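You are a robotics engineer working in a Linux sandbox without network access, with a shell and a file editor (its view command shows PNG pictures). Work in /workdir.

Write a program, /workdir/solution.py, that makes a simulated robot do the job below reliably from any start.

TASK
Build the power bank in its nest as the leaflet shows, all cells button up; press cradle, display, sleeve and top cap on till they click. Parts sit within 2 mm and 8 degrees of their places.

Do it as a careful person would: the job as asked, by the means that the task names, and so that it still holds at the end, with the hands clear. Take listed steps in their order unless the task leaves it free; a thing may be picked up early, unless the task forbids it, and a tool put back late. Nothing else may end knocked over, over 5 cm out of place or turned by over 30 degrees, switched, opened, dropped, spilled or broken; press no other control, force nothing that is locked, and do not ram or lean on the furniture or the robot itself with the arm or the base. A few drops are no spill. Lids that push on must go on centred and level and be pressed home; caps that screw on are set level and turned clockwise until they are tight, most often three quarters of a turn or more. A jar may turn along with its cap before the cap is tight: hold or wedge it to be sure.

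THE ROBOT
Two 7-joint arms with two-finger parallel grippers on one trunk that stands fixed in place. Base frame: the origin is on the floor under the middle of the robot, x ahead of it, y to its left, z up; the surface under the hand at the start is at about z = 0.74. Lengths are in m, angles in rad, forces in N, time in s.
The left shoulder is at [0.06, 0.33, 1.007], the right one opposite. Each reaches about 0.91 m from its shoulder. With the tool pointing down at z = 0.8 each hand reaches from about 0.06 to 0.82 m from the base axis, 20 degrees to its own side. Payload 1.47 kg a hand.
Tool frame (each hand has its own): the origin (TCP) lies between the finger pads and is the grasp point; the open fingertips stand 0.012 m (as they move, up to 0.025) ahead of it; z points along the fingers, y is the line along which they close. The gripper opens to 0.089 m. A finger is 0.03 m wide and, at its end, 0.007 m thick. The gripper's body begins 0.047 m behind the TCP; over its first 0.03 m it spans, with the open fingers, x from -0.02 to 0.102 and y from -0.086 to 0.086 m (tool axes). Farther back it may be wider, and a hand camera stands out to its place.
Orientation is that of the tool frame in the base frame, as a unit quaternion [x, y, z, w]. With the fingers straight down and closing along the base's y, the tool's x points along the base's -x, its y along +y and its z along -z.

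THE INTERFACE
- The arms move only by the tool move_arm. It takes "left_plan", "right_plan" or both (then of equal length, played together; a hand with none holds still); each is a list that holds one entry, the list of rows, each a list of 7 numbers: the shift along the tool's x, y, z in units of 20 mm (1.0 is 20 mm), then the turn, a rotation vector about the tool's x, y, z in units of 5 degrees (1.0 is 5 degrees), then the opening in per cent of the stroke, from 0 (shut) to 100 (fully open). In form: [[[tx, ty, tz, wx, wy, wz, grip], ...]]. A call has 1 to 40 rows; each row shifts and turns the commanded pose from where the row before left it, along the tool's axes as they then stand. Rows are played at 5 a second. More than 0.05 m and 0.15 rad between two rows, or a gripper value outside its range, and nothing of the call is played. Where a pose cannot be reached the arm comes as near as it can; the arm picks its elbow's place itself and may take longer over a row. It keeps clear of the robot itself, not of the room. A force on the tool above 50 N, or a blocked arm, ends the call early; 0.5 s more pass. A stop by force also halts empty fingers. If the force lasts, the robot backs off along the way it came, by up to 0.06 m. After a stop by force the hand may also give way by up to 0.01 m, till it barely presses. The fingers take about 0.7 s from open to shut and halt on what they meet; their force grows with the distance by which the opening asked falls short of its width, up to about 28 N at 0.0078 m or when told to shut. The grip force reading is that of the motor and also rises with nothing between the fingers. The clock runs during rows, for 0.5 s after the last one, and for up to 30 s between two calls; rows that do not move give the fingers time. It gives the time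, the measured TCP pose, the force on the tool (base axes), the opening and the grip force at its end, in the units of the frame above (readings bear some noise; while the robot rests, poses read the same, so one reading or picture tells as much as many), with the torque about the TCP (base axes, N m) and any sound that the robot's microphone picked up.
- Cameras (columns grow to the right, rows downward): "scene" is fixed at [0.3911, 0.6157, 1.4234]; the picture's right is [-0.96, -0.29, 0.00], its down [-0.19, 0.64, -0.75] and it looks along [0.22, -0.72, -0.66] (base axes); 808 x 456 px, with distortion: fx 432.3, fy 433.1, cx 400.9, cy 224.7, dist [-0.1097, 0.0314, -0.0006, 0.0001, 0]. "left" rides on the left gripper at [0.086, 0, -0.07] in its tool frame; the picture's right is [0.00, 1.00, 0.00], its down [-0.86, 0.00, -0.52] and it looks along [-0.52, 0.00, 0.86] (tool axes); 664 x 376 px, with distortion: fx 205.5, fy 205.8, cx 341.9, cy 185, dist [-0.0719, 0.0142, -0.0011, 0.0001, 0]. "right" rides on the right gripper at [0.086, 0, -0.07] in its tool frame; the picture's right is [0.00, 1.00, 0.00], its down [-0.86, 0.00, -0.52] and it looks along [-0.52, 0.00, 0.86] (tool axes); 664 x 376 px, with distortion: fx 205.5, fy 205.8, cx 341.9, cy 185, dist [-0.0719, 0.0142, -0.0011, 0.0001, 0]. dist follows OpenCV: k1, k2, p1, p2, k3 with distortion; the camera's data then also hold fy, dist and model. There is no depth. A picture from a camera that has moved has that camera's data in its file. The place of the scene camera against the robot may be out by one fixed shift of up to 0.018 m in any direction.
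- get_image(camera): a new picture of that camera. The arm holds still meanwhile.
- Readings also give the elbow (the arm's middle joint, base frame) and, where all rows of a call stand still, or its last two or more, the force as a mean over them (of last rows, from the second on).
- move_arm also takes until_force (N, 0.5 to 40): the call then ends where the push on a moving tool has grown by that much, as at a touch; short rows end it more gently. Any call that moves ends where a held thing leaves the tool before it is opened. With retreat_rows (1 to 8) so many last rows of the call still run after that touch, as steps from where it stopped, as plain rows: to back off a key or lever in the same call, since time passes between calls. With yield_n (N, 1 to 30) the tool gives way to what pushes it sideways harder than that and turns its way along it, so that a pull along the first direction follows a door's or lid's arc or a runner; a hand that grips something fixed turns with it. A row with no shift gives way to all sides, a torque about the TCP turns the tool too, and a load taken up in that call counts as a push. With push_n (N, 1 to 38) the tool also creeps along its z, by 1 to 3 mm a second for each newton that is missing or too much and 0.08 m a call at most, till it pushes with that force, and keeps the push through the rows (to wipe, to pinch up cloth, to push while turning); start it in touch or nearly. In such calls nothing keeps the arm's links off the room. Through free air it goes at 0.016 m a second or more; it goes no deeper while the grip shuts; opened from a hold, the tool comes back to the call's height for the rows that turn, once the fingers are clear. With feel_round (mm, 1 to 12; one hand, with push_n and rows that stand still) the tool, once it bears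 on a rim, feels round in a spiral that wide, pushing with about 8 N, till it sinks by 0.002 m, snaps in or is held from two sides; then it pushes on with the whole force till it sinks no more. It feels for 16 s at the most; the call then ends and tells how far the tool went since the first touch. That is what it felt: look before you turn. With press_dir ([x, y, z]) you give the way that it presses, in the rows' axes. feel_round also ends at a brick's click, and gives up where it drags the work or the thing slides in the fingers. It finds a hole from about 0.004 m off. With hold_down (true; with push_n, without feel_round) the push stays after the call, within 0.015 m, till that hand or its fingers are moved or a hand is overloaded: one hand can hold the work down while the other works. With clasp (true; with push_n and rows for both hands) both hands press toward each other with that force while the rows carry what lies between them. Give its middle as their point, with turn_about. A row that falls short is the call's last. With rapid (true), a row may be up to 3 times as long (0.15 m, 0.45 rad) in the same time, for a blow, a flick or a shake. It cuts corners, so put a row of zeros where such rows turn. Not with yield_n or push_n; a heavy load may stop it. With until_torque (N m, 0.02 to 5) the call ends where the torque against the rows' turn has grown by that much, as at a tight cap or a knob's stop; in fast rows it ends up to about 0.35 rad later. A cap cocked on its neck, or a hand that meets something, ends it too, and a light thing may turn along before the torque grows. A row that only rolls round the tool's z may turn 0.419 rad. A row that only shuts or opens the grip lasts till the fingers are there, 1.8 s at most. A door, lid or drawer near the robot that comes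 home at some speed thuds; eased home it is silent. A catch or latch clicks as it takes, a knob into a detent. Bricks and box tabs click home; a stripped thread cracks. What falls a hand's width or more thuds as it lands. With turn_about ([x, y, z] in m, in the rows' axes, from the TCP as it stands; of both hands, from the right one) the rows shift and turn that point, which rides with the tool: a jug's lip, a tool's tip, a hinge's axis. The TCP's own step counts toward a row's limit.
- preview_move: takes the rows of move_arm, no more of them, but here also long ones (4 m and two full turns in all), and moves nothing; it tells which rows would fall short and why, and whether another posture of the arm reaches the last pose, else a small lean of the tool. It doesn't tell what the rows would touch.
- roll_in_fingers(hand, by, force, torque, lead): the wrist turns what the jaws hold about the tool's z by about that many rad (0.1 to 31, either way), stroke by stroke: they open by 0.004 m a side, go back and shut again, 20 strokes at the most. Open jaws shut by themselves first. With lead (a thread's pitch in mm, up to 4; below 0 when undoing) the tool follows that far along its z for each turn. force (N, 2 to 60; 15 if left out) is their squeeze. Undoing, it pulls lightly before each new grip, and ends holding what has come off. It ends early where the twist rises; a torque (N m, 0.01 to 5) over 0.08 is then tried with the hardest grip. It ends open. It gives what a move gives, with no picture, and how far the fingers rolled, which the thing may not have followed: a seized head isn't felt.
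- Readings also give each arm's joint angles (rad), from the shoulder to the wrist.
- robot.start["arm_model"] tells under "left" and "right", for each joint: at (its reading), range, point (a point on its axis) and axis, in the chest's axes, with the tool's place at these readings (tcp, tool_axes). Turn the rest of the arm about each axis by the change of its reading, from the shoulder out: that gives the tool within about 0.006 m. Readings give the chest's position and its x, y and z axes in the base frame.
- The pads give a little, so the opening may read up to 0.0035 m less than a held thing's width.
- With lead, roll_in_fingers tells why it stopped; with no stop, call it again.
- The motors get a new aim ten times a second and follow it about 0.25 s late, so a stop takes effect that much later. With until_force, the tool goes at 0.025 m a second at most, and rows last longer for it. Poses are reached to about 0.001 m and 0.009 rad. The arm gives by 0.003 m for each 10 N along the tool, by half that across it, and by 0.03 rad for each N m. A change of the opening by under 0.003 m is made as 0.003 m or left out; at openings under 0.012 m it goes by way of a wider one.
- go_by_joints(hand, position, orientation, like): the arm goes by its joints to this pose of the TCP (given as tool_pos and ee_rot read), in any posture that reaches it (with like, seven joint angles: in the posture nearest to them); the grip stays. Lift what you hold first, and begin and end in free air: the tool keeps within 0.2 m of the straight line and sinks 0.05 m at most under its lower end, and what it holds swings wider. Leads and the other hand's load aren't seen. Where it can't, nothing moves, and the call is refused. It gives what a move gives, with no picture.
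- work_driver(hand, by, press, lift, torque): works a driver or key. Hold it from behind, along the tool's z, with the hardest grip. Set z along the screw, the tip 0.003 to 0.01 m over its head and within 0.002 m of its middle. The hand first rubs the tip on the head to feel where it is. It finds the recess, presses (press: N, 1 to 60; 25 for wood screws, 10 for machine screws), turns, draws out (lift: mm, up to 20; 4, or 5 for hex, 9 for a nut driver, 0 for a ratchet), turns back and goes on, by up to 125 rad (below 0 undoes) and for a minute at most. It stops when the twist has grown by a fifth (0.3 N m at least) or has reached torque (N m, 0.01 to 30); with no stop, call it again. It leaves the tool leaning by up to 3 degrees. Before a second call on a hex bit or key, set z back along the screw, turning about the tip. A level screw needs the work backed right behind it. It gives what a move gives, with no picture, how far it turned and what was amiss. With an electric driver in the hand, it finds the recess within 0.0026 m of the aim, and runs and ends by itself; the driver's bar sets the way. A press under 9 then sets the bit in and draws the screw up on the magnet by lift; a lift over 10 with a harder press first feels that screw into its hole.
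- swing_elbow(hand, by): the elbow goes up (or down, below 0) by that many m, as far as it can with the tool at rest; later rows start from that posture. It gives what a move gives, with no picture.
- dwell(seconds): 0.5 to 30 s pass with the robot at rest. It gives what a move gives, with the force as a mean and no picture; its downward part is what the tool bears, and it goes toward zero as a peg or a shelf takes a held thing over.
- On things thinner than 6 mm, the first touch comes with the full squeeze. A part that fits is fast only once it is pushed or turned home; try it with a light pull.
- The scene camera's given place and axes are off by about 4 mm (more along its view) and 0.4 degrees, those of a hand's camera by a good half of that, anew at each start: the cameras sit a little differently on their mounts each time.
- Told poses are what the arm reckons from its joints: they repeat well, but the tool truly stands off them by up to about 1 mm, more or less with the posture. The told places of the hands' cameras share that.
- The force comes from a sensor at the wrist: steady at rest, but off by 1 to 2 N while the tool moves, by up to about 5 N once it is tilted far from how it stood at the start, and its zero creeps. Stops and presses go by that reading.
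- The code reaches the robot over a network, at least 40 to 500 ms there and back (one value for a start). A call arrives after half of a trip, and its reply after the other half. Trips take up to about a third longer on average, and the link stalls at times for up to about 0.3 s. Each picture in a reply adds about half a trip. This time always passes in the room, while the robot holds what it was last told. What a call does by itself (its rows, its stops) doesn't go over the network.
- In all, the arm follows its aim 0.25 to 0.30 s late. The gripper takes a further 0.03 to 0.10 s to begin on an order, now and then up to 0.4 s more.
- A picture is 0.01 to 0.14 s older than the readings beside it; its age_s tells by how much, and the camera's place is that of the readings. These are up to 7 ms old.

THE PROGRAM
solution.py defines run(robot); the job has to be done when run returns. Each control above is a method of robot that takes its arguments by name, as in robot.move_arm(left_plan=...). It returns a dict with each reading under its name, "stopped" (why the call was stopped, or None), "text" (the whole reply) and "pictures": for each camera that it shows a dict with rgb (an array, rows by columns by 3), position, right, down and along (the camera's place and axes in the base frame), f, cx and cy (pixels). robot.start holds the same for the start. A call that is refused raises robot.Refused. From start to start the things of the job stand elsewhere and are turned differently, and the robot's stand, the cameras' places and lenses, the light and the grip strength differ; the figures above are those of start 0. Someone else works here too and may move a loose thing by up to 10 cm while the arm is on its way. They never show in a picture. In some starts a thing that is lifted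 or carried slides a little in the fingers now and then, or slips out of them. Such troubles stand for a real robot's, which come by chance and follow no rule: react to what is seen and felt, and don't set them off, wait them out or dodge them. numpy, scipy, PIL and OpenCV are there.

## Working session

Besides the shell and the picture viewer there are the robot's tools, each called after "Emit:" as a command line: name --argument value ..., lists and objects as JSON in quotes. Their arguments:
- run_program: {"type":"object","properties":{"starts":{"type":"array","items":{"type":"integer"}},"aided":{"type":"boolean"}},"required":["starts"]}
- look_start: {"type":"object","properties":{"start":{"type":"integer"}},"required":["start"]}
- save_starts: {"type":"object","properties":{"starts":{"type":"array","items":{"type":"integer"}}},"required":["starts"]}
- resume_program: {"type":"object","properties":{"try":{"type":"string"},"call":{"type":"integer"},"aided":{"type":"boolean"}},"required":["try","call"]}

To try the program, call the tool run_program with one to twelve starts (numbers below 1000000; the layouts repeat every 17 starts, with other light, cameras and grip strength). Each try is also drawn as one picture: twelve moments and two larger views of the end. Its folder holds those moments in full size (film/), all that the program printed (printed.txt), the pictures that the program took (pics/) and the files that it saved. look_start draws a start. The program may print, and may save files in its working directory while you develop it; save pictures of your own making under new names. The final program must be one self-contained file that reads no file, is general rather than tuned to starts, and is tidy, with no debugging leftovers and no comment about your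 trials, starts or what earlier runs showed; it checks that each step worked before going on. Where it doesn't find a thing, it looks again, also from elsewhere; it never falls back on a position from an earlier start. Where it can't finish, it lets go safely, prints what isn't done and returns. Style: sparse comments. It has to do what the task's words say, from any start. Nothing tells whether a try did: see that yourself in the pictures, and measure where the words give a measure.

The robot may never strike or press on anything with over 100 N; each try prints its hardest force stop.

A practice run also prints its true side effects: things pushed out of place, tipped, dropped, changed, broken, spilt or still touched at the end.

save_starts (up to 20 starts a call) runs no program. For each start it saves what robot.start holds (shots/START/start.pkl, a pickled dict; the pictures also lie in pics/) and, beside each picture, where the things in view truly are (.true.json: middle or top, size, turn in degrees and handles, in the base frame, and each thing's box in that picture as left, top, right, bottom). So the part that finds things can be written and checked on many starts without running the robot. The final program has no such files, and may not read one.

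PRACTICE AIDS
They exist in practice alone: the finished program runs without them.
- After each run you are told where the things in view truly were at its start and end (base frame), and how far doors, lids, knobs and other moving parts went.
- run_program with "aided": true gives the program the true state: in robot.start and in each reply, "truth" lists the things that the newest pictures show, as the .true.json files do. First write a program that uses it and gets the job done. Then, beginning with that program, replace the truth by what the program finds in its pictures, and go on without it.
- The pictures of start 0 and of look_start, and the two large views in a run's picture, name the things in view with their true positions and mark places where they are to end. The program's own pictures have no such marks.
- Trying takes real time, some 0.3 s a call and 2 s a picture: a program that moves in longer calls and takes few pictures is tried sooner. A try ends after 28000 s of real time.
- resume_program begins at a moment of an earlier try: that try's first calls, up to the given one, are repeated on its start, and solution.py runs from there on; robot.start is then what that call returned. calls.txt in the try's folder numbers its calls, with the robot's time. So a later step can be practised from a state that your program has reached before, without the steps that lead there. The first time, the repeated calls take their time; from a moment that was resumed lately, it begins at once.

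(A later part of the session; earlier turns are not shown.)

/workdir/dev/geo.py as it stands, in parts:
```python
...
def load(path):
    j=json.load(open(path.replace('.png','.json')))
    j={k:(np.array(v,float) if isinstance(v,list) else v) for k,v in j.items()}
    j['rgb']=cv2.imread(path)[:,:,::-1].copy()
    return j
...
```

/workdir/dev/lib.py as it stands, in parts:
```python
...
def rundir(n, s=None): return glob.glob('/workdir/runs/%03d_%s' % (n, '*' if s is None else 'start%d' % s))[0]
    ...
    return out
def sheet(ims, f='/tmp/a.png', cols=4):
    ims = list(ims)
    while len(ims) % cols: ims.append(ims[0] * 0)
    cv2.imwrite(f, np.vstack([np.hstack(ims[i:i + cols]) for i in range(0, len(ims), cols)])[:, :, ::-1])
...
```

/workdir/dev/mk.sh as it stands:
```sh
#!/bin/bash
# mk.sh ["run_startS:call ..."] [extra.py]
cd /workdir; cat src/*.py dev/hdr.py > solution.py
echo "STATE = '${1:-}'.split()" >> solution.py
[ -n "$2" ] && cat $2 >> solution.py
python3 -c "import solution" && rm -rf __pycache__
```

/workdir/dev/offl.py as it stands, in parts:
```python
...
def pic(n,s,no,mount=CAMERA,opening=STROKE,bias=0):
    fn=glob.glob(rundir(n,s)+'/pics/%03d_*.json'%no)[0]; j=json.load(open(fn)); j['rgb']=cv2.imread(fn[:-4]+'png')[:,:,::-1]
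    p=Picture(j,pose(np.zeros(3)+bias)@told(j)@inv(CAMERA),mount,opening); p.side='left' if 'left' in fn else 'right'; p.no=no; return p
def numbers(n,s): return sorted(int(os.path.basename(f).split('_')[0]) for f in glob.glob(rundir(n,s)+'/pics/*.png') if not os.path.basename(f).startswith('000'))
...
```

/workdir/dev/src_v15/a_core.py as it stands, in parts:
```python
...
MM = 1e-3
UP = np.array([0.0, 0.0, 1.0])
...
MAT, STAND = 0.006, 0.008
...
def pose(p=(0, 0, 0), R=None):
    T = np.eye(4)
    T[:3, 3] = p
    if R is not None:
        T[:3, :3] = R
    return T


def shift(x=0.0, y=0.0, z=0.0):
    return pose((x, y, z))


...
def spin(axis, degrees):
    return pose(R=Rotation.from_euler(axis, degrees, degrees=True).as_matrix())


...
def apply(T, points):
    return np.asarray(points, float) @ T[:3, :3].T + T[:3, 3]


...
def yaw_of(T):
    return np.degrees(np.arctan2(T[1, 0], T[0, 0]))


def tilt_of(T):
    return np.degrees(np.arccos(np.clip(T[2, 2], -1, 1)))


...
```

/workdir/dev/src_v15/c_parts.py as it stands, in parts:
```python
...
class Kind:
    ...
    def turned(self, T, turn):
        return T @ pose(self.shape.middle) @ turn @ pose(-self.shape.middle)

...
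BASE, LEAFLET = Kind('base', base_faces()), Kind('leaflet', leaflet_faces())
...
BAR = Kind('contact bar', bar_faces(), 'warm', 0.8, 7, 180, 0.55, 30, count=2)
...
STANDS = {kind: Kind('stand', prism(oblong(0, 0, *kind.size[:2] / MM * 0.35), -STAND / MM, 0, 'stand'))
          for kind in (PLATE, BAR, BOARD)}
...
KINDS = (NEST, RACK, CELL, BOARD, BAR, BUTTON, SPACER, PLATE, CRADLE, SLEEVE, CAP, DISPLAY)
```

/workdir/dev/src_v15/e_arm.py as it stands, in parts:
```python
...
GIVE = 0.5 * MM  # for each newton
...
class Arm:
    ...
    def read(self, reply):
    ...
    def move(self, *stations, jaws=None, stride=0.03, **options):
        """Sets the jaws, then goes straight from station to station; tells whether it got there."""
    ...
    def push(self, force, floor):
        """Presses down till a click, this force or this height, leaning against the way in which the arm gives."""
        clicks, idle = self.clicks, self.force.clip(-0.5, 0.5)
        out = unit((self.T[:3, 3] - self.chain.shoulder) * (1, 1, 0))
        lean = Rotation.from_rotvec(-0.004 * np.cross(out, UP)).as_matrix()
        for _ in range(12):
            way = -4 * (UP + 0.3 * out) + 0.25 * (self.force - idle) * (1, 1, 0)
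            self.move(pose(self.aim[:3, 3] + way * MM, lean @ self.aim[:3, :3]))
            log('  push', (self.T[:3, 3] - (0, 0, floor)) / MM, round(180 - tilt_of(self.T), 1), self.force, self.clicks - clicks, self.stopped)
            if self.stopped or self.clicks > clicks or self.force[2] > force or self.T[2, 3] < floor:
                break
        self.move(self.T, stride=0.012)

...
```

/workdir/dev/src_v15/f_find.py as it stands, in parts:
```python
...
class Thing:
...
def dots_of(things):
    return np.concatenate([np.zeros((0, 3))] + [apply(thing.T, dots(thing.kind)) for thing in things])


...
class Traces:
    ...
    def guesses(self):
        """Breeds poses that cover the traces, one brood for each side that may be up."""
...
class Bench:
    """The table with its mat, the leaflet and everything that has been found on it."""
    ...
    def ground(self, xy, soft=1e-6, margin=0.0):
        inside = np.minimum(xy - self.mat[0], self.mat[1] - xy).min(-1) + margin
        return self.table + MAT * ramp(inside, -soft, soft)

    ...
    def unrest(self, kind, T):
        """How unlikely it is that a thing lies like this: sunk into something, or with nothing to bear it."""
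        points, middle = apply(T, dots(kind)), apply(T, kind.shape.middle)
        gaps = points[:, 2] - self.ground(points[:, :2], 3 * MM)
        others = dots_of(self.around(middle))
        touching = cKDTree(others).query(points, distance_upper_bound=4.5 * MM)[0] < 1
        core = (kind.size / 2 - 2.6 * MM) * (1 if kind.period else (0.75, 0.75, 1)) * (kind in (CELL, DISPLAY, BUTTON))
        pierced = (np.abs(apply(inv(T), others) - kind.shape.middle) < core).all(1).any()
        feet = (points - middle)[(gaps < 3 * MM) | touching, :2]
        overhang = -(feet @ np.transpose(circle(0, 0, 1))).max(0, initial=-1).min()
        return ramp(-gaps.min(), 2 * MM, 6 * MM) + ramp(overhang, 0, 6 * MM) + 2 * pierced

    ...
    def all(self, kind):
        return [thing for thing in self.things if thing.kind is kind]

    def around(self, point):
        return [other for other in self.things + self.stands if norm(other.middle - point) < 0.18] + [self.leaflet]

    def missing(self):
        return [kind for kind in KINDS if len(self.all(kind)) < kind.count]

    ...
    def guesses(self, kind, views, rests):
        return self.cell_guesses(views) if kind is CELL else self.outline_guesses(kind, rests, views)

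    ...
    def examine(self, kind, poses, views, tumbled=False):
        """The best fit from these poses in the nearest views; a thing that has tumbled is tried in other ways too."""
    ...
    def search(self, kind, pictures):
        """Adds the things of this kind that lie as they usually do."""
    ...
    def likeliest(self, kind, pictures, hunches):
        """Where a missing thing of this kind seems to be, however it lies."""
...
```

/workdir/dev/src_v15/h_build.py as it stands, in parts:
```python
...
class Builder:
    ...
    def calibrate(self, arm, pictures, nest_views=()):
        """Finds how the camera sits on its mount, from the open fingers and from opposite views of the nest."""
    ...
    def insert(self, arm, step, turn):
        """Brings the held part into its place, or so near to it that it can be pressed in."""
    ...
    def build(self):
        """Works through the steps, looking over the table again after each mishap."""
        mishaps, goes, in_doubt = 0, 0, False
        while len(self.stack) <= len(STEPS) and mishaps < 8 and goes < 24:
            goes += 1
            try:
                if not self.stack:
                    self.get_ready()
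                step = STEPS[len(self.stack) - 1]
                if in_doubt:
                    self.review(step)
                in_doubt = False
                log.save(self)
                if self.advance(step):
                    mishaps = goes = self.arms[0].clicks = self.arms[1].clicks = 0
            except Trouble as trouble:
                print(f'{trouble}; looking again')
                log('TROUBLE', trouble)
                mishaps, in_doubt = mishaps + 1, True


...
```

```bash
cd /workdir; cat dev/hdr.py | head -70; cat > /tmp/r2.py <<'E'
import sys; sys.path.insert(0,'/workdir/dev')
from offl import *
import st
n,s=64,172
N=numbers(n,s); P=[pic(n,s,k) for k in N[:16]]
for p in P: print(p.no,p.side,(p.tool[:3,3]/MM).round(),round(yaw_of(p.tool)))
B=Builder.__new__(Builder)
class Ar: pass
A={h:Ar() for h in ('left','right')}
for h in A:
    A[h].hand=h; B.calibrate(A[h],[p for p in P[:8] if p.side==h])
for p in P[8:]: p.frame=p.tool@A[p.side].mount
bench=Bench(P[:8])
for kind in KINDS: bench.search(kind,P[:8])
print([k.name for k in bench.missing()])
for t in bench.all(BAR): print(t.middle/MM, tilt_of(t.T))
pickle.dump((bench,P),open('/tmp/b172.pkl','wb'))
E
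python3 /tmp/r2.py 2>&1 | grep -v "found cell\|found rack" | tail -40
```

```text
import sys, os, pickle, time, traceback
np.set_printoptions(precision=2, suppress=True, linewidth=250)
cv2.setNumThreads(1)
DEV = {}
class Rec:
    def __init__(s, robot):
        s._r = robot; s.start = robot.start; s.Refused = robot.Refused; s.n = 0; s.t = 0
        s.f = open('log.pkl', 'wb'); s._log('start', {}, robot.start)
    def _log(s, name, kw, r):
        d = {k: v for k, v in r.items() if k != 'pictures'}; s.t = r.get('t', s.t)
        d['pictures'] = {c: {k: v for k, v in p.items() if k != 'rgb'} for c, p in r.get('pictures', {}).items()}
        pickle.dump((s.n, name, kw, d), s.f); s.f.flush()
        for l in r.get('text', '').split('\n'):
            if 'heard' in l and name != 'start': log('   >>>', l)
    def __getattr__(s, name):
        def f(**kw):
            try: r = getattr(s._r, name)(**kw)
            except s.Refused as e: log('   >>> REFUSED', name, e); raise
            s.n += 1; s._log(name, kw, r); return r
        return f
def log(*a, quiet=False):
    with open('quiet.txt' if quiet else 'dev.txt', 'a') as f: print('%4d %5.0f' % (DEV['r'].n, DEV['r'].t), *a, file=f)
    if a[0] == 'TROUBLE':
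        DEV['troubles'] = DEV.get('troubles', 0) + 1
        if DEV['troubles'] >= DEV.get('max', 99): raise RuntimeError('enough')
def _save(b):
    ts = b.bench.things; d = lambda t: dict(vars(t), kind=t.kind.name)
    if not os.path.exists('first.pkl'): pickle.dump([dict(vars(p), light=np.round(255 * (p.light / 255) ** (1 / GAMMA)).astype(np.uint8)) for p in b.bench.first_pictures], open('first.pkl', 'wb'))
    pickle.dump(dict(call=DEV['r'].n, bench={k: v.T if k == 'leaflet' else [] if k == 'first_pictures' else [d(t) for t in v] if k in ('things', 'decoys', 'at_first') else [(next(q.name for q in STANDS if STANDS[q] is t.kind), t.T) for t in v] if k == 'stands' else v for k, v in vars(b.bench).items()}, stack=[ts.index(t) for t in b.stack],
        arms=[dict(bias=a.bias, mount=a.mount, aim=a.aim, jaws=a.jaws, chain=vars(a.chain)) for a in b.arms], parked=[a in b.parked for a in b.arms]), open('state%d.pkl' % DEV['r'].n, 'wb'))
    log('== STEP', len(b.stack) - 1, STEPS[len(b.stack) - 1].kind.name, 'cpu', round(time.process_time()))
log.save = _save
log.trace = lambda: log(traceback.format_exc())
def restore(b, f):
    s = pickle.load(open(f, 'rb')); K = {k.name: k for k in (*KINDS, BASE)}
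    def thing(d):
        t = Thing(K[d['kind']], d['T']); vars(t).update(dict(d, kind=t.kind)); return t
    b.bench = Bench.__new__(Bench); b.bench.failed = []; vars(b.bench).update(s['bench']); b.bench.leaflet = Thing(LEAFLET, b.bench.leaflet)
    b.bench.things, b.bench.decoys = [thing(d) for d in b.bench.things], [thing(d) for d in b.bench.decoys]
    b.bench.stands = [Thing(STANDS[K[x[0]]], x[1]) for x in b.bench.stands if isinstance(x, tuple)]
    folder = os.path.dirname(f); b.bench.first_pictures = []
    first = min((int(x[5:-4]), x) for x in os.listdir(folder) if x.startswith('state'))[1]
    b.bench.at_first = [thing(d) for d in s['bench'].get('at_first') or pickle.load(open(folder + '/' + first, 'rb'))['bench']['things']]
    for d in pickle.load(open(folder + '/first.pkl', 'rb')):
        p = Picture.__new__(Picture); vars(p).update(dict(d, light=255 * (d['light'].astype(np.float32) / 255) ** GAMMA)); b.bench.first_pictures.append(p)
    b.stack = [b.bench.things[i] for i in s['stack']]; b.nest, = b.bench.all(NEST)
    for a, d, p in zip(b.arms, s['arms'], s['parked']):
        a.rebase(d['bias']); a.mount, a.aim, a.jaws = d['mount'], d['aim'], d['jaws']; vars(a.chain).update(d['chain'])
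        if p: b.parked.add(a)
    DEV['r'].n = s['call']
_observe, _init, _run = Builder.observe, Builder.__init__, run
def observe(self, thing, pictures, *a, **k):
    m = _observe(self, thing, pictures, *a, **k); fr = sys._getframe(1)
    while fr.f_code.co_name.startswith('<'): fr = fr.f_back
    with open('obs.pkl', 'ab') as f: pickle.dump(dict(call=DEV['r'].n, kind=thing.kind.name, T0=thing.T, T=m.T, score=m.score, who=fr.f_code.co_name, mounts={a.hand: a.mount for a in self.arms}, others=[(t.kind.name, t.T) for t in self.bench.things if t is not thing]), f)
    return m
def init(self, robot):
    _init(self, robot)
    files = ['/workdir/runs/%s/state%s.pkl' % tuple(s.split(':')) for s in STATE]
    if STATE: restore(self, min(files, key=lambda f: sum(norm(a.T - d['aim']) for a, d in zip(self.arms, pickle.load(open(f, 'rb'))['arms']))))
Builder.observe, Builder.__init__ = observe, init
def run(robot):
    if 'arm_model' not in robot.start: robot.start['arm_model'] = pickle.load(open('/workdir/shots/0/start.pkl', 'rb'))['arm_model']
    DEV['r'] = Rec.__new__(Rec); DEV['r'].__init__(robot)
    _run(DEV['r'])
    log('END cpu', round(time.process_time()))
9 left [420. 301. 920.] 0
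12 left [660. 300. 919.] 0
16 left [660. 101. 920.] 0
19 left [421. 101. 920.] 0
26 right [ 421. -300.  921.] 0
29 right [ 660. -300.  920.] 0
33 right [ 660. -100.  920.] 0
36 right [ 421. -100.  921.] 0
43 left [486. 270. 854.] -90
47 left [486. 270. 854.] 90
51 left [570.  66. 855.] -90
55 left [570. -35. 856.] 90
62 right [571.  65. 857.] -90
66 right [571. -36. 856.] 90
72 left [496. 199. 856.] -90
75 left [496. 145. 787.] -90
[]
[530.467 269.934 757.8  ] 1.4787793334710982e-06
[485.619 269.915 757.8  ] 8.537736462515939e-07
```

```bash
cd /workdir; cat > /tmp/r3.py <<'E'
import sys; sys.path.insert(0,'/workdir/dev')
from offl import *
import builtins
bench,P=pickle.load(open('/tmp/b172.pkl','rb'))
K={k.name:k for k in KINDS}
for t in bench.things: t.kind=K[t.kind.name]
bench.leaflet.kind=LEAFLET
b=bench.all(BAR)[1]; bench.things.remove(b)
views=bench.views(P[:8])
for hint,poses in bench.guesses(BAR,views,BAR.rests[0]):
    m=bench.examine(BAR,poses,views); print('search',round(hint,2),round(m.score,2),round(m.contrast,1),(Thing(BAR,m.T).middle/MM).round(1))
g=bench.likeliest(BAR,P[:8],[]); print('guess',g.middle/MM,tilt_of(g.T))
V=bench.views(P[:10])
for T in (g.T,b.T,shift(z=-.0069)@BAR.turned(b.T,spin('x',180))):
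    m=bench.examine(BAR,[T],V,tumbled=True); print('exam',round(tilt_of(T)),round(m.score,2),Thing(BAR,m.T).middle/MM,tilt_of(m.T), bench.unrest(BAR,m.T))
E
python3 /tmp/r3.py 2>&1 | tail -30; grep -n "^STAND\b\|STAND =\|STAND," src/*.py | head; grep -n "class Kind" -A32 src/c_parts.py
```

```text
search 0.16 0.76 181.6 [485.6 269.9 757.8]
guess [485.639 269.991 751.446] 179.83891592782146
exam 180 0.78 [485.795 270.209 752.69 ] 179.9350298279336 0.0
exam 0 0.64 [485.787 270.159 759.162] 0.07967820513586032 1.0
exam 180 0.78 [485.796 270.199 752.682] 179.93707297343548 0.0
src/a_core.py:20:MAT, STAND = 0.006, 0.008
127:class Kind:
128-    """A sort of thing. `tone` covers `share` of it from above, its outline is sharpest `level` mm up, `period` is
129-    the turn that leaves it looking the same, `good` the score that tells it from others and `contrast` the least
130-    step in colour round its outline."""
131-
132-    def __init__(self, name, faces, tone='', share=1, level=0, period=180, good=1, contrast=1, rests=(UPRIGHT,),
133-                 count=1):
134-        self.name, self.shape, self.tone, self.share, self.level = name, Shape(faces), tone, share, level * MM
135-        self.period, self.good, self.contrast, self.rests, self.count = period, good, contrast, rests, count
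136-        self.size = self.shape.high - self.shape.low
137-        self.small = self.size.max() < 0.03
138-
139-    def turned(self, T, turn):
140-        return T @ pose(self.shape.middle) @ turn @ pose(-self.shape.middle)
141-
142-    def unrolled(self, T):
143-        """A round thing's pose with its y axis level."""
144-        return T if self.period else T @ spin('z', np.degrees(np.arctan2(T[2, 1], T[2, 0])))
145-
146-
147-BASE, LEAFLET = Kind('base', base_faces()), Kind('leaflet', leaflet_faces())
148-NEST = Kind('nest', nest_faces(), 'grey', 0.9, 3.5, 180, 0.6)
149-RACK = Kind('rack', rack_faces(), 'pink', 0.4, 20, 180, 0.6)
150-PLATE = Kind('contact plate', plate_faces(), 'pale', 0.7, 7, 180, 0.55, 25)
151-CRADLE = Kind('cradle', cradle_faces(), 'black', 0.75, 28, 180, 0.5, 5, TUMBLES)
152-CELL = Kind('cell', cell_faces(), 'teal', 0.9, 9, 0, 0.36, 9, count=8)
153-SPACER = Kind('spacer', spacer_faces(), 'pale', 0.5, 10, 180, 0.6, 20, TUMBLES)
154-BAR = Kind('contact bar', bar_faces(), 'warm', 0.8, 7, 180, 0.55, 30, count=2)
155-BOARD = Kind('charging board', board_faces(), 'blue', 0.7, 7, 360, 0.4, 25)
156-DISPLAY = Kind('display', display_faces(), 'grey', 0.8, 10, 180, 0.35, 24, TUMBLES)
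157-BUTTON = Kind('button', button_faces(), 'red', 0.6, 8, 0, 0.5, 35, (UPRIGHT, ON_SIDE[:1]))
158-SLEEVE = Kind('sleeve', sleeve_faces(), 'grey', 0.9, 82, 180, 0.5, 7, (ON_SIDE[:1], UPRIGHT, ON_END[:1]))
159-CAP = Kind('top cap', cap_faces(), 'dark', 0.8, 13, 360, 0.45, 20, TUMBLES[:3])
```

```bash
cd /workdir; cat > solution.py <<'E'
def run(robot):
    print(robot.start['stopped'])
    print(robot.start['text'][:900])
E
```

```text
(no output)
```

Emit:
resume_program --try "064_start172" --call 479

```text
start 172: the program ran to its end; ended at 849 s after 0 calls; force stops 1, the hardest at 50 N; side effects: none; picture: runs/065_start172/film.png
truly, at the start (base frame, m): contact plate middle [0.495, 0.145, 0.755], turned -90.0 degrees; lithium cell middle [0.692, -0.018, 0.778], turned 59.0 degrees; lithium cell middle [0.638, -0.025, 0.778], turned -165.0 degrees; lithium cell middle [0.739, 0.033, 0.778], turned 79.0 degrees; lithium cell middle [0.655, -0.304, 0.778], turned 73.0 degrees; lithium cell middle [0.652, 0.022, 0.778], turned -6.0 degrees; lithium cell middle [0.578, -0.098, 0.778], turned -131.0 degrees; lithium cell middle [0.564, -0.142, 0.778], turned -80.0 degrees; lithium cell middle [0.698, -0.239, 0.778], turned -132.0 degrees; cell spacer middle [0.682, 0.112, 0.756], turned -171.0 degrees; contact bar middle [0.485, 0.27, 0.758], turned -90.0 degrees; contact bar middle [0.53, 0.27, 0.758], turned -90.0 degrees; charging board middle [0.6, 0.27, 0.76], turned -90.0 degrees; cell cradle middle [0.57, 0.145, 0.76], turned -90.0 degrees; charge display middle [0.555, 0.347, 0.751], turned -56.0 degrees; metal sleeve middle [0.456, -0.215, 0.769], turned -121.0 degrees
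truly, at the end (base frame, m): contact plate middle [0.57, 0.015, 0.757], turned -90.0 degrees; lithium cell middle [0.58, 0.025, 0.791], turned 113.0 degrees; lithium cell middle [0.56, 0.045, 0.791], turned -157.0 degrees; lithium cell middle [0.58, 0.005, 0.791], turned -180.0 degrees; lithium cell middle [0.58, -0.015, 0.791], turned 135.0 degrees; lithium cell middle [0.58, 0.046, 0.791], turned 1.0 degrees; lithium cell middle [0.559, 0.025, 0.791], turned -68.0 degrees; lithium cell middle [0.559, 0.005, 0.791], turned -67.0 degrees; lithium cell middle [0.559, -0.015, 0.791], turned 0.0 degrees; cell spacer middle [0.57, 0.015, 0.825], turned 90.0 degrees; contact bar middle [0.56, 0.015, 0.828], turned 90.0 degrees; contact bar middle [0.58, 0.015, 0.828], turned -90.0 degrees; charging board middle [0.57, 0.015, 0.837], turned -90.0 degrees; cell cradle middle [0.57, 0.015, 0.77], turned -90.0 degrees; charge display middle [0.57, 0.009, 0.838], turned -90.0 degrees; metal sleeve middle [0.57, 0.015, 0.797], turned -90.0 degrees
None
t: 849.4
left_tool_pos: [0.5703, 0.0151, 0.8407]
left_ee_rot: [-0.707, 0.707, -0.003, -0.002]
left_contact_force: [0.1, 0.1, 0.0]
left_ft_torque: [-0.02, 0.02, -0.01]
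left_opening: 0.0541
left_grip_force: 0.0
left_joint angles: [0.476, 0.564, 0.093, 1.642, -0.056, 0.934, -0.984]
left_elbow: [0.236, 0.2341, 1.2269]
right_tool_pos: [0.2698, -0.4183, 1.029]
right_ee_rot: [0.766, 0.643, -0.002, -0.001]
right_contact_force: [0.2, -0.7, 0.6]
right_ft_torque: [0.1, 0.03, 0.0]
right_opening: 0.0887
right_grip_force: 0.1
right_joint angles: [-0.433, -0.895, 0.024, 2.56, 0.017, 1.48, -1.819]
right_elbow: [-0.117, -0.246, 1.231]
left joints allow a turn about the tool's z of: [2.443, -4.538]
chest position: [-0.0, 0.0002, 1.0068]
chest axes: [[1.0, 0.0, 0.0], [0.0, 1.0, 0.0], [0.0, 0.0, 1.0]]
stops so far: 1, the hardest at 50 N
```

```bash
cd /workdir; cp dev/clean_v15.py solution.py; python3 - <<'E'
import sys; sys.path.insert(0,'/workdir/dev')
from offl import *
for k in numbers(64,176):
    if 380<k<830:
        p=pic(64,176,k); print(k,p.side[0],(p.tool[:3,3]/MM).round().astype(int).tolist(),round(180-tilt_of(p.tool)),round(yaw_of(p.tool)),end=' | ')
E
```

```text
381 l [419, 299, 920] 10 0 | 384 l [659, 298, 920] 15 0 | 387 l [660, 98, 920] 15 0 | 390 l [419, 98, 919] 10 0 | 396 r [419, -300, 921] 10 0 | 399 r [659, -301, 921] 15 0 | 402 r [659, -100, 921] 15 0 | 405 r [418, -101, 920] 10 0 | 410 l [644, 106, 888] 0 -90 | 414 l [644, 106, 887] 0 90 | 418 l [603, 79, 887] 0 33 | 420 l [653, 111, 787] 0 30 | 427 l [454, 116, 890] 0 -90 | 434 l [454, 305, 890] 45 -90 | 438 l [454, 138, 891] 45 -90 | 440 l [455, 154, 789] 45 -93 | 447 l [441, 146, 906] 45 120 | 453 l [411, 102, 888] 0 30 | 465 r [419, -301, 921] 10 0 | 468 r [659, -300, 920] 15 0 | 471 r [659, -101, 921] 15 0 | 474 r [418, -100, 920] 10 0 | 479 l [420, 299, 920] 10 0 | 482 l [659, 299, 919] 15 0 | 485 l [659, 98, 919] 15 0 | 489 l [420, 98, 919] 10 0 | 492 l [445, 132, 887]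 0 -90 | 495 l [445, 131, 888] 0 90 | 501 r [398, 119, 893] 33 135 | 503 r [433, 132, 893] 33 135 | 505 r [419, 135, 794] 33 135 | 513 r [419, -300, 921] 10 0 | 516 r [658, -300, 920] 15 0 | 519 r [658, -101, 921] 15 0 | 522 r [419, -100, 920] 10 0 | 527 l [419, 298, 920] 10 0 | 531 l [660, 298, 920] 15 0 | 534 l [660, 98, 920] 15 0 | 537 l [420, 99, 919] 10 0 | 540 l [454, 137, 888] 0 -90 | 543 l [454, 137, 887] 0 90 | 547 l [439, 155, 892] 30 128 | 549 l [450, 140, 892] 30 128 | 551 l [444, 148, 790] 30 130 | 555 l [419, 298, 919] 10 0 | 558 l [660, 298, 919] 15 0 | 561 l [660, 98, 920] 15 0 | 564 l [420, 99, 920] 10 0 | 569 r [419, -301, 921] 10 0 | 572 r [659, -301, 921] 15 0 | 575 r [658, -101, 921] 15 0 | 578 r [419, -101, 920] 10 0 | 584 l [502, 126, 888] 0 -90 | 587 l [502, 126, 888] 0 90 | 590 l [487, 144, 892] 30 130 | 592 l [493, 137, 791] 30 129 | 602 l [576, 198, 888] 60 -120 | 609 l [539, 134, 887] 0 60 | 612 l [526, 158, 887] 0 15 | 616 l [596, 171, 892] 30 4 | 618 l [586, 170, 790] 30 3 | 626 l [419, 298, 920] 10 0 | 629 l [660, 299, 920] 15 0 | 632 l [659, 99, 919] 15 0 | 635 l [420, 99, 920] 10 0 | 640 r [419, -300, 920] 10 0 | 643 r [659, -301, 920] 15 0 | 646 r [659, -101, 920] 15 0 | 649 r [418, -101, 920] 10 0 | 655 l [510, 144, 887] 0 -90 | 658 l [511, 143, 887] 0 90 | 661 l [525, 99, 888] 0 108 | 663 l [509, 146, 786] 0 108 | 673 l [454, 123, 890] 0 -90 | 681 l [454, 305, 890] 45 -90 | 684 l [453, 138, 890] 45 -90 | 686 l [455, 154, 789] 45 -92 | 693 l [502, -56, 906] 45 -150 | 701 r [476, -31, 888] 0 -15 | 707 l [468, -26, 888] 0 -15 | 709 l [464, -18, 887] 0 -15 | 711 l [518, -34, 788] 0 -15 | 718 l [570, 95, 911] 0 -90 | 720 l [570, 26, 868] 0 -90 | 723 l [570, 26, 888] 0 -90 | 725 l [570, 99, 888] 0 -90 | 730 r [388, 48, 888] 0 -10 | 732 r [419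, 43, 889] 0 -10 | 734 r [416, 44, 815] 5 -10 | 742 r [416, -17, 951] 52 0 | 747 l [453, 93, 1042] 52 0 | 749 l [472, 67, 972] 53 1 | 759 r [418, -300, 921] 10 0 | 762 r [659, -300, 920] 15 0 | 765 r [659, -100, 920] 15 0 | 768 r [419, -101, 921] 10 0 | 773 l [419, 299, 919] 10 0 | 776 l [660, 299, 920] 15 0 | 779 l [659, 99, 920] 15 0 | 782 l [419, 99, 920] 10 0 | 786 l [300, 30, 888] 0 -90 | 789 l [300, 30, 887] 0 90 | 794 r [137, 28, 888] 0 3 | 796 r [216, 31, 806] 0 3 | 803 r [457, -16, 927] 52 0 | 807 l [431, 93, 1042] 52 0 | 809 l [450, 66, 986] 52 0 | 813 l [432, 30, 956] 52 0 | 820 l [570, 116, 948] 1 -90 | 823 l [570, 75, 923] 0 -90 | 
```

```bash
cd /workdir; python3 - <<'E'
import glob,re,collections
import numpy as np
rows=[]
for f in sorted(glob.glob('runs/05[0-9]_*/dev.txt')+glob.glob('runs/04[0-9]_*/dev.txt')+glob.glob('runs/06*/dev.txt')):
    step=None; seq=[]
    for l in list(open(f))+['x']:
        m=re.search(r'== STEP \d+ (.*) cpu',l)
        if m: step=m[1]
        m=re.search(r'  push \[.*?\] \S+ \[(.*?)\] (\d+)(.*)',l)
        if m: seq.append((float(m[1].split()[2]),int(m[2]),m[3].strip()))
        elif seq and '>>>' not in l:
            rows.append((f,step,seq)); seq=[]
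print(len(rows))
by=collections.defaultdict(list)
for f,s,q in rows:
    F=[x[0] for x in q]
    if q[-1][1]: by[s].append(max(F))
    elif max(F)>36: print('noclick',f[5:17],s,[round(x) for x in F],q[-1][2][:60])
    if q[-1][1] and (max(F)>36 or q[-1][2]): print('click',f[5:17],s,[round(x) for x in F],q[-1][2][:60])
for s in by: print(s,len(by[s]),np.percentile(by[s],[0,50,90,100]))
E
```

```text
221
noclick 042_start100 sleeve [6, 10, 12, 17, 23, 5, 9, 13, 18, 22, 24, 29, 34, 39] 
noclick 042_start103 sleeve [8, 13, 18, 22, 6, 10, 16, 21, 26, 28, 32, 37, 43] 
noclick 042_start104 sleeve [10, 12, 18, 23, 5, 11, 16, 21, 26, 29, 32, 38] 
noclick 042_start95/ sleeve [6, 13, 16, 20, 6, 12, 17, 22, 23, 29, 33, 39] 
noclick 042_start96/ sleeve [5, 9, 14, 18, 23, 6, 10, 15, 19, 23, 28, 31, 35, 44] 
noclick 046_start107 sleeve [8, 12, 18, 22, 4, 9, 14, 20, 24, 26, 30, 35, 40] 
noclick 046_start109 sleeve [6, 10, 14, 18, 23, 6, 11, 15, 20, 23, 26, 31, 36, 41] 
noclick 046_start113 sleeve [7, 11, 16, 20, 6, 10, 15, 19, 22, 26, 31, 36, 42] 
noclick 053_start117 sleeve [10, 14, 19, 23, 6, 10, 16, 18, 23, 24, 31, 35, 39] 
noclick 053_start120 sleeve [6, 10, 15, 20, 6, 11, 16, 21, 23, 28, 33, 38] 
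noclick 053_start122 sleeve [8, 13, 18, 23, 6, 11, 15, 20, 23, 27, 31, 37, 41] 
noclick 053_start124 sleeve [6, 12, 17, 20, 7, 12, 18, 21, 24, 29, 35, 40] 
noclick 058_start138 sleeve [5, 10, 13, 19, 6, 12, 15, 20, 23, 28, 33, 38, 44] 
noclick 058_start139 sleeve [5, 10, 14, 18, 22, 6, 10, 15, 20, 25, 28, 31, 36, 41] 
noclick 058_start141 sleeve [8, 13, 17, 23, 6, 10, 16, 20, 23, 28, 34, 38, 43] 
noclick 059_start146 sleeve [5, 10, 14, 20, 4, 9, 16, 21, 26, 27, 33, 38] 
noclick 059_start147 sleeve [5, 10, 14, 17, 22, 5, 10, 16, 20, 25, 27, 32, 37, 41] 
noclick 059_start151 sleeve [8, 14, 16, 21, 6, 10, 15, 20, 22, 25, 29, 34, 40] 
noclick 061_start160 sleeve [5, 10, 15, 19, 5, 10, 15, 20, 24, 26, 29, 34, 39] 
noclick 062_start162 None [5, 11, 15, 19, 24, 29, 34, 38] 
cell 51 [21.6 27.2 28.7 31.9]
button 48 [ 6.6  10.85 14.19 16.9 ]
top cap 97 [ 7.   19.3  26.68 31.4 ]
```

```bash
cd /workdir; python3 - <<'E'
import sys; sys.path.insert(0,'/workdir/dev')
from offl import *
out=[]
for k,pt in [(420,(.653,.111,.751)),(427,None),(434,None),(440,(.454,.138,.751)),(447,None),(453,None),(495,(.445,.131,.751)),(505,(.445,.131,.751)),(543,(.454,.137,.751)),(551,(.454,.137,.751)),(587,(.502,.126,.751)),(592,(.502,.126,.751)),(602,None),(609,None),(612,None),(618,(.59,.17,.751)),(658,(.51,.144,.751)),(663,(.51,.144,.751)),(686,(.454,.138,.751)),(711,None)]:
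    p=pic(64,176,k); im=cv2.imread(glob.glob(rundir(64,176)+'/pics/%03d_*.png'%k)[0])
    c=im[126:376,217:467] if p.tool[2,3]<.8 or pt is None else None
    if c is None:
        v=apply(inv(p.frame),np.array(pt)); uv=(v[:2]/v[2]*p.focal+p.centre).astype(int).clip((62,62),(601,313)); c=cv2.resize(im[uv[1]-62:uv[1]+62,uv[0]-62:uv[0]+62],(250,250))
    c=np.ascontiguousarray(c); cv2.putText(c,str(k),(2,14),0,.5,(0,255,255),1); out.append(c)
cv2.imwrite('/tmp/a.png',np.vstack([np.hstack(out[i:i+5]) for i in range(0,20,5)]))
E
```

```text
(no output)
```

View /tmp/a.png

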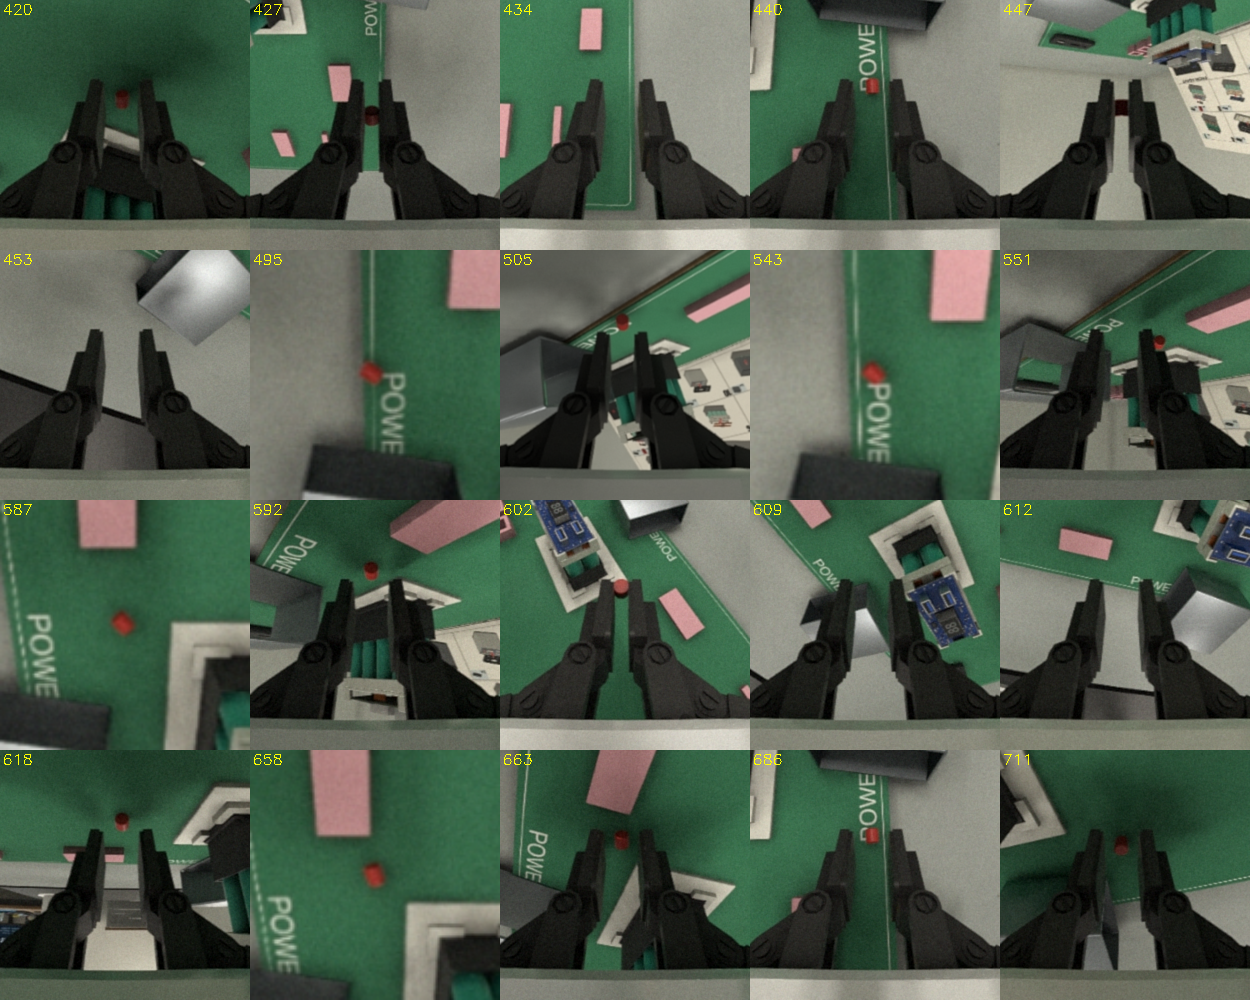

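```bash
cd /workdir; for r in 042_start96 058_start138 042_start103 058_start141; do grep -h "  push" runs/$r/dev.txt | awk '{print}' | grep -B1 -E "\[ *[-0-9. ]+ (4[0-9])\.?[0-9]* *\] 0" | cut -c1-120; done; grep -n "GIVE" src/*.py | head -3; W=125 dev/lg.sh 59 146 | grep -n -i "button" | head; grep -n "def free_places" -A26 src/g_plan.py; grep -n "def handiest" -A10 src/g_plan.py; sed -n 29,58p src/g_plan.py
```

```text
 465   959   push [572.19 -34.42   3.84] 0.1 [-1.5  1.4 35.3] 0 
 466   960   push [572.19 -34.42   3.74] 0.2 [-2.6  1.6 43.6] 0 
 721  1306   push [570.9   15.78   3.49] 0.1 [-2.3  0.2 38. ] 0 
 722  1307   push [570.9   15.78   3.39] 0.1 [-3.7  1.6 44. ] 0 
 439   738   push [569.9   14.43   3.61] 0.3 [-1.4  0.9 37.4] 0 
 440   739   push [570.    14.43   3.51] 0.3 [-2.5  2.  43.4] 0 
 878  1898   push [569.98  13.54   3.71] 0.3 [-1.8  0.5 37.9] 0 
 879  1899   push [569.88  13.44   3.61] 0.2 [-0.4  0.2 42.8] 0 
src/e_arm.py:6:GIVE = 0.5 * MM  # for each newton
src/e_arm.py:112:            self.aim, self.sure = pose(-GIVE * self.force) @ self.T, False
src/e_arm.py:186:            self.move(raised(self.aim, GIVE * np.clip(10.5 + self.force[2], -4, 10)), stride=2 * MM)
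201:445 == STEP 15 button cpu 96
203:448 sight button 0.83 [-1.03 -1.89 -0. 0. -0. -0.] [640.07 -19.55 751.44] 0.0 1
206:457 in hand button [0.72 0.69 -0.26 -0.23 -0.75 0.17 -0.49 -0.52] [-0.4 -0.02 -0.03 0. -0.04 -0.]
208:459 in hand button [0.63 0.64 -0.34 -0.29 -0.65 -0.68 -0.62 -0.64] SWUNG [-0.42 -0.01 -0.04 0. 0.98 -0.]
212:464 inspect button 0.67 [0.24 -0.28 -0.52 0.42 -0.52 0.] 0.64
311:    def free_places(self, rest):
312-        """Poses on bare parts of the mat that are easy to reach, with the given side up."""
313-        size = np.abs(rest[:3, :3]) @ self.kind.size
314-        if not self.kind.period and abs(rest[2, 2]) < 0.1:
315-            size[2] = self.kind.size[0]
316-        radius = norm(size[:2]) / 2
317-        spots = np.array(list(itertools.product(*(np.arange(a + radius + 0.005, b - radius, 0.01)
318-                                                  for a, b in self.bench.mat.T))))
319-        room = cKDTree(self.points[:, :2]).query(spots)[0] - radius
320-        worth = np.minimum(room, 0.04) - 0.1 * np.linalg.norm(spots - (0.52, self.T[1, 3] / 2), axis=1)
321-        worth[(room < 0.004) | (spots[:, 0] > 0.69)] = -np.inf
322-        if abs(self.T[1, 3]) > 0.15 or len(self.arms) == 1:
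323-            worth[spots[:, 1] * (self.arms[0].side if len(self.arms) == 1 else np.sign(self.T[1, 3])) < -0.1] = -np.inf
324-        places = []
325-        while len(places) < 48 and worth.max() > -np.inf:
326-            spot = spots[worth.argmax()]
327-            worth[np.linalg.norm(spots - spot, axis=1) < 0.06] = -np.inf
328-            middle = shift(*spot, self.bench.table + MAT + size[2] / 2)
329-            places += [middle @ spin('z', yaw) @ rest @ pose(-self.kind.shape.middle) for yaw in range(0, 360, 30)]
330-        return places
331-
332-    def free_stands(self):
333-        others = [other for other in self.bench.all(self.kind) if other is not self.thing]
334-        return [stand.T @ spin('z', yaw) for stand in self.bench.stands for yaw in (0, 180)
335-                if stand.kind is STANDS.get(self.kind) and all(norm(t.middle - stand.middle) > 0.015 for t in others)]
252:    def handiest(self, places):
253-        """Of places where the thing lies on its side, a few with its top outward and room for a slanting hand."""
254-        places, upright = sorted(places, key=lambda T: -T[1, 2] * np.sign(T[1, 3])), self.free_places(np.eye(4))
255-        roomy = (T for T in places[:28] if Planner(self.bench, self.arms, self.thing, T).lay(upright[:12]))
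256-        return list(itertools.islice(roomy, 3 * self.kind.small)) or places[:4]
257-
258-    def shuffle(self):
259-        """A grasp that at least brings the thing to an open place: upright, or else where it can be stood up next."""
260-        now = self.T[2, :3]
261-        sides = [*np.eye(3)[:2], *-np.eye(3)[:2]] if self.kind.period else [unit(now * (1, 1, 0) + 1e-9)]
262-        best, limit = [], np.inf
@functools.cache
def holds(kind):
    """Ways to hold a kind: tool poses in its frame, jaw widths, and costs that favour a deep, central bite."""
    found = []
    for frame, half, low, high, width, depth, price in PINCHES[kind]:
        x, level = (a.ravel() for a in np.meshgrid(np.arange(-half, half + 0.1), np.arange(high, low - 0.2, -0.1)))
        wanted = ((np.abs(x) < 14.5) & (level > high - depth)).sum()
        for pitch in {wrap(sign * p) for p in PITCHES for sign in (-1, 1)}:
            turn = downward((0, 0, 0), 0, pitch)
            z = high - level if kind in STANDS and low < 0 and abs(pitch) > 90 else level
            across, along = x * turn[0, 0] + z * turn[2, 0], x * turn[0, 2] + z * turn[2, 2]
            for middle in high * turn[2, 0] + np.arange(-100, 101, 1 if kind.small and pitch % 90 == 45 else 4):
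                under = np.flatnonzero(np.abs(across - middle) < (14.5 if half else 12.5))
                under = under[np.argsort(along[under])]
                for bite in (1, 0.7, 0.45):
                    touched = under[:int(bite * wanted)]
                    if len(touched) == int(bite * wanted):
                        cost = (price + 8 * (1 - bite) ** 2 + (x[touched].mean() / 12) ** 2
                                + ((across[touched].mean() - middle) / 12) ** 2)
                        tip = max(along[touched[-1]], along[touched[0]] + 2.7)
                        tool = frame @ turn @ shift(middle * MM, 0, tip * MM - tip_ahead(width * MM))
                        found += [(tool @ flip, width * MM, cost) for flip in (np.eye(4), np.diag([-1, -1, 1, 1]))]
    return [np.array(column) for column in zip(*found)]


@functools.cache
def gripper_boxes(opening):
    """Lowest and highest corners of boxes round the gripper, in the tool's frame."""
    y, tip = opening / 2 / MM, tip_ahead(opening) / MM
    jaw = [(14.5, y, y + 7, -38, 0), (16, y, y + 7, -38, -1.5), (8, y + 7, y + 14.2, -48, -7.8),
```

```bash
cd /workdir; python3 - <<'E'
import glob,re
for f in sorted(glob.glob('runs/0[4-6]*/dev.txt')):
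    step=None; out=[]
    for l in open(f):
        m=re.search(r'== STEP \d+ (.*) cpu',l)
        if m: step=m[1]
        if step in('button',) and re.search(r'grasp|gripped|set down|sight|TROUBLE|NOT REACHED',l):
            l=re.sub(r'\s+',' ',l.strip()); w=l.split(' ',2)[2]
            if w.startswith('grasp'): m=re.search(r'(direct|STAGE) (\S+) .*\] (\d+) \d+',w); out.append('%s%s/%s'%(m[1][0],m[3],m[2]))
            elif w.startswith('sight'): out.append('t%d'%float(w.split()[-2]))
            elif w.startswith('gripped'): out.append('g'+w.split()[1])
            elif w.startswith('set down'): out.append('down;')
            elif w.startswith('NOT'): out.append('NR')
            else: out.append('<'+w[8:].replace('the button ','')[:12]+'>')
    if any(o[0]=='S' for o in out): print(f[5:17],' '.join(out))
E
```

```text
045_start93/ S58/17.9 t55 S45/10.1 t67 S58/17.8 t55 S45/10.0 t69 S59/18.8 t68 S45/9.6 t68 S58/18.1 t67 S45/10.2 t60 g0.0 <was missed> S43/11.2 t73 g8.7 down; d0/1.1 t0 d0/1.1 t90 S0/1.8 t90 g8.7 down; S45/18.4 t90 g8.7 down; d0/1.1 t0 g8.7
053_start119 d20/6.0 t0 g8.8 <TESTDROP but> S45/17.9 t90 g8.8 down; d0/1.4 t89 S45/18.5 t90 g9.2 down; d0/1.4 t0 <is not where> S45/18.7 t90 g8.8 down; d0/1.4 t0 g8.8
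053_start122 d10/3.3 t0 g8.8 <TESTDROP but> S11/3.0 t79 g8.8 down; S0/2.6 t90 g8.8 down; S45/18.5 t90 g8.8 <slipped out > S45/19.5 t90 g8.8 down; d0/2.5 t0 d0/2.2 t0 <has moved> d0/2.4 t0 g8.8
053_start123 d0/2.0 t0 g8.7 <TESTDROP but> S0/2.8 t90 g8.7 down; S0/1.7 t90 g8.7 down; S0/1.7 t90 g8.7 down; S0/1.7 t90 g8.7 down; S0/1.7 t90 g8.7 down; S0/1.7 t90 g8.7 down; S0/1.7 t90 g8.7 down; S0/1.7 t90 g8.7 down; S0/1.7 t90 g8.7 down; S0/1.7 t90 g8.7 down; S0/1.7 t90 g8.7 down; S0/1.7 t90 g8.7 down; S0/1.7 t90 g8.7 down; S0/1.7 t90 g9.1 down; S0/1.7 t90 g9.1 down; S0/1.7 t90 g9.1 down; S0/1.7 t90 NR <was missed> S0/2.8 t90 g8.7 down; S0/2.1 t90 g8.7 down; S0/2.1 t90 g8.7 down; S0/2.1 t90 g8.7 down; S0/2.1 t90 g8.7 down; S0/2.1 t90 g8.7 down;
053_start124 d0/1.3 t0 g8.8 <TESTDROP but> S0/1.4 t90 g8.8 down; S30/22.6 t90 g8.8 down; d0/1.3 t0 g8.8
054_start123 S0/4.6 t90 g9.1 down; S45/18.2 t90 g8.7 down; d0/1.7 t0 <is not where> d0/1.7 t0 g8.7
```

```bash
cd /workdir; python3 - <<'E'
def sub(f,a,b):
    s=open(f).read(); assert s.count(a)==1,(f,a,s.count(a)); open(f,'w').write(s.replace(a,b))
sub('src/f_find.py',"""        gaps = points[:, 2] - self.ground(points[:, :2], 3 * MM)
        others = dots_of(self.around(middle))
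""","""        unseen_stand = STAND * (kind in STANDS and not self.stands)
        gaps = points[:, 2] - self.ground(points[:, :2], 3 * MM) - unseen_stand
        others = dots_of(self.around(middle))
""")
sub('src/e_arm.py',"""            way = -4 * (UP + 0.3 * out) + 0.25 * (self.force - idle) * (1, 1, 0)
            self.move(pose(self.aim[:3, 3] + way * MM, lean @ self.aim[:3, :3]))
""","""            stride = min(4 * MM, GIVE * (41 - self.force[2]))
            way = -stride * (UP + 0.3 * out) + 0.25 * MM * (self.force - idle) * (1, 1, 0)
            self.move(pose(self.aim[:3, 3] + way, lean @ self.aim[:3, :3]))
""")
sub('src/h_build.py',"mishaps < 8 and goes < 24","mishaps < 12 and goes < 32")
E
python3 /tmp/r3.py 2>&1 | tail; cat dev/st.py | head -12
```

```text
search 0.16 0.76 181.6 [485.6 269.9 757.8]
guess [485.625 269.909 757.826] 0.09242437559699584
exam 0 0.79 [485.781 270.163 759.16 ] 0.08542081091895593 0.0
exam 0 0.79 [485.787 270.159 759.162] 0.07967820513586032 0.0
exam 180 0.79 [485.78  270.162 759.172] 0.08035281760093024 0.0
import sys; sys.path.insert(0,'/workdir/dev')
from slips import *
class A:
    def __init__(s,h): s.hand=h; s.side=1 if h=='left' else -1; s.chain=Chain(pickle.load(open('/workdir/shots/0/start.pkl','rb')),h); s.load=None
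arms=[A('left'),A('right')]
def state(n,s,i):
    d=pickle.load(open(rundir(n,s)+'/state%d.pkl'%i,'rb')); b=Bench.__new__(Bench); b.failed=[]; vars(b).update(d['bench']); b.leaflet=Thing(LEAFLET,b.leaflet)
    def thing(x):
        t=Thing(KN[x['kind']],x['T']); vars(t).update(dict(x,kind=t.kind)); return t
    b.things,b.decoys=[thing(x) for x in b.things],[thing(x) for x in b.decoys]
    b.at_first=[thing(x) for x in getattr(b,'at_first',[])]
    b.stands=[Thing(STANDS[KN[x[0]]],x[1]) for x in b.stands if isinstance(x,tuple)]
```

```bash
cd /workdir; cp -r src dev/src_v16; cat src/*.py > /tmp/all.py; python3 dev/flake.py /tmp/all.py | grep -v "{'log'}"; dev/mk.sh; tail -2 solution.py
```

```text
unused []
unused methods []
unused attrs set()
    log('END cpu', round(time.process_time()))
STATE = ''.split()
```

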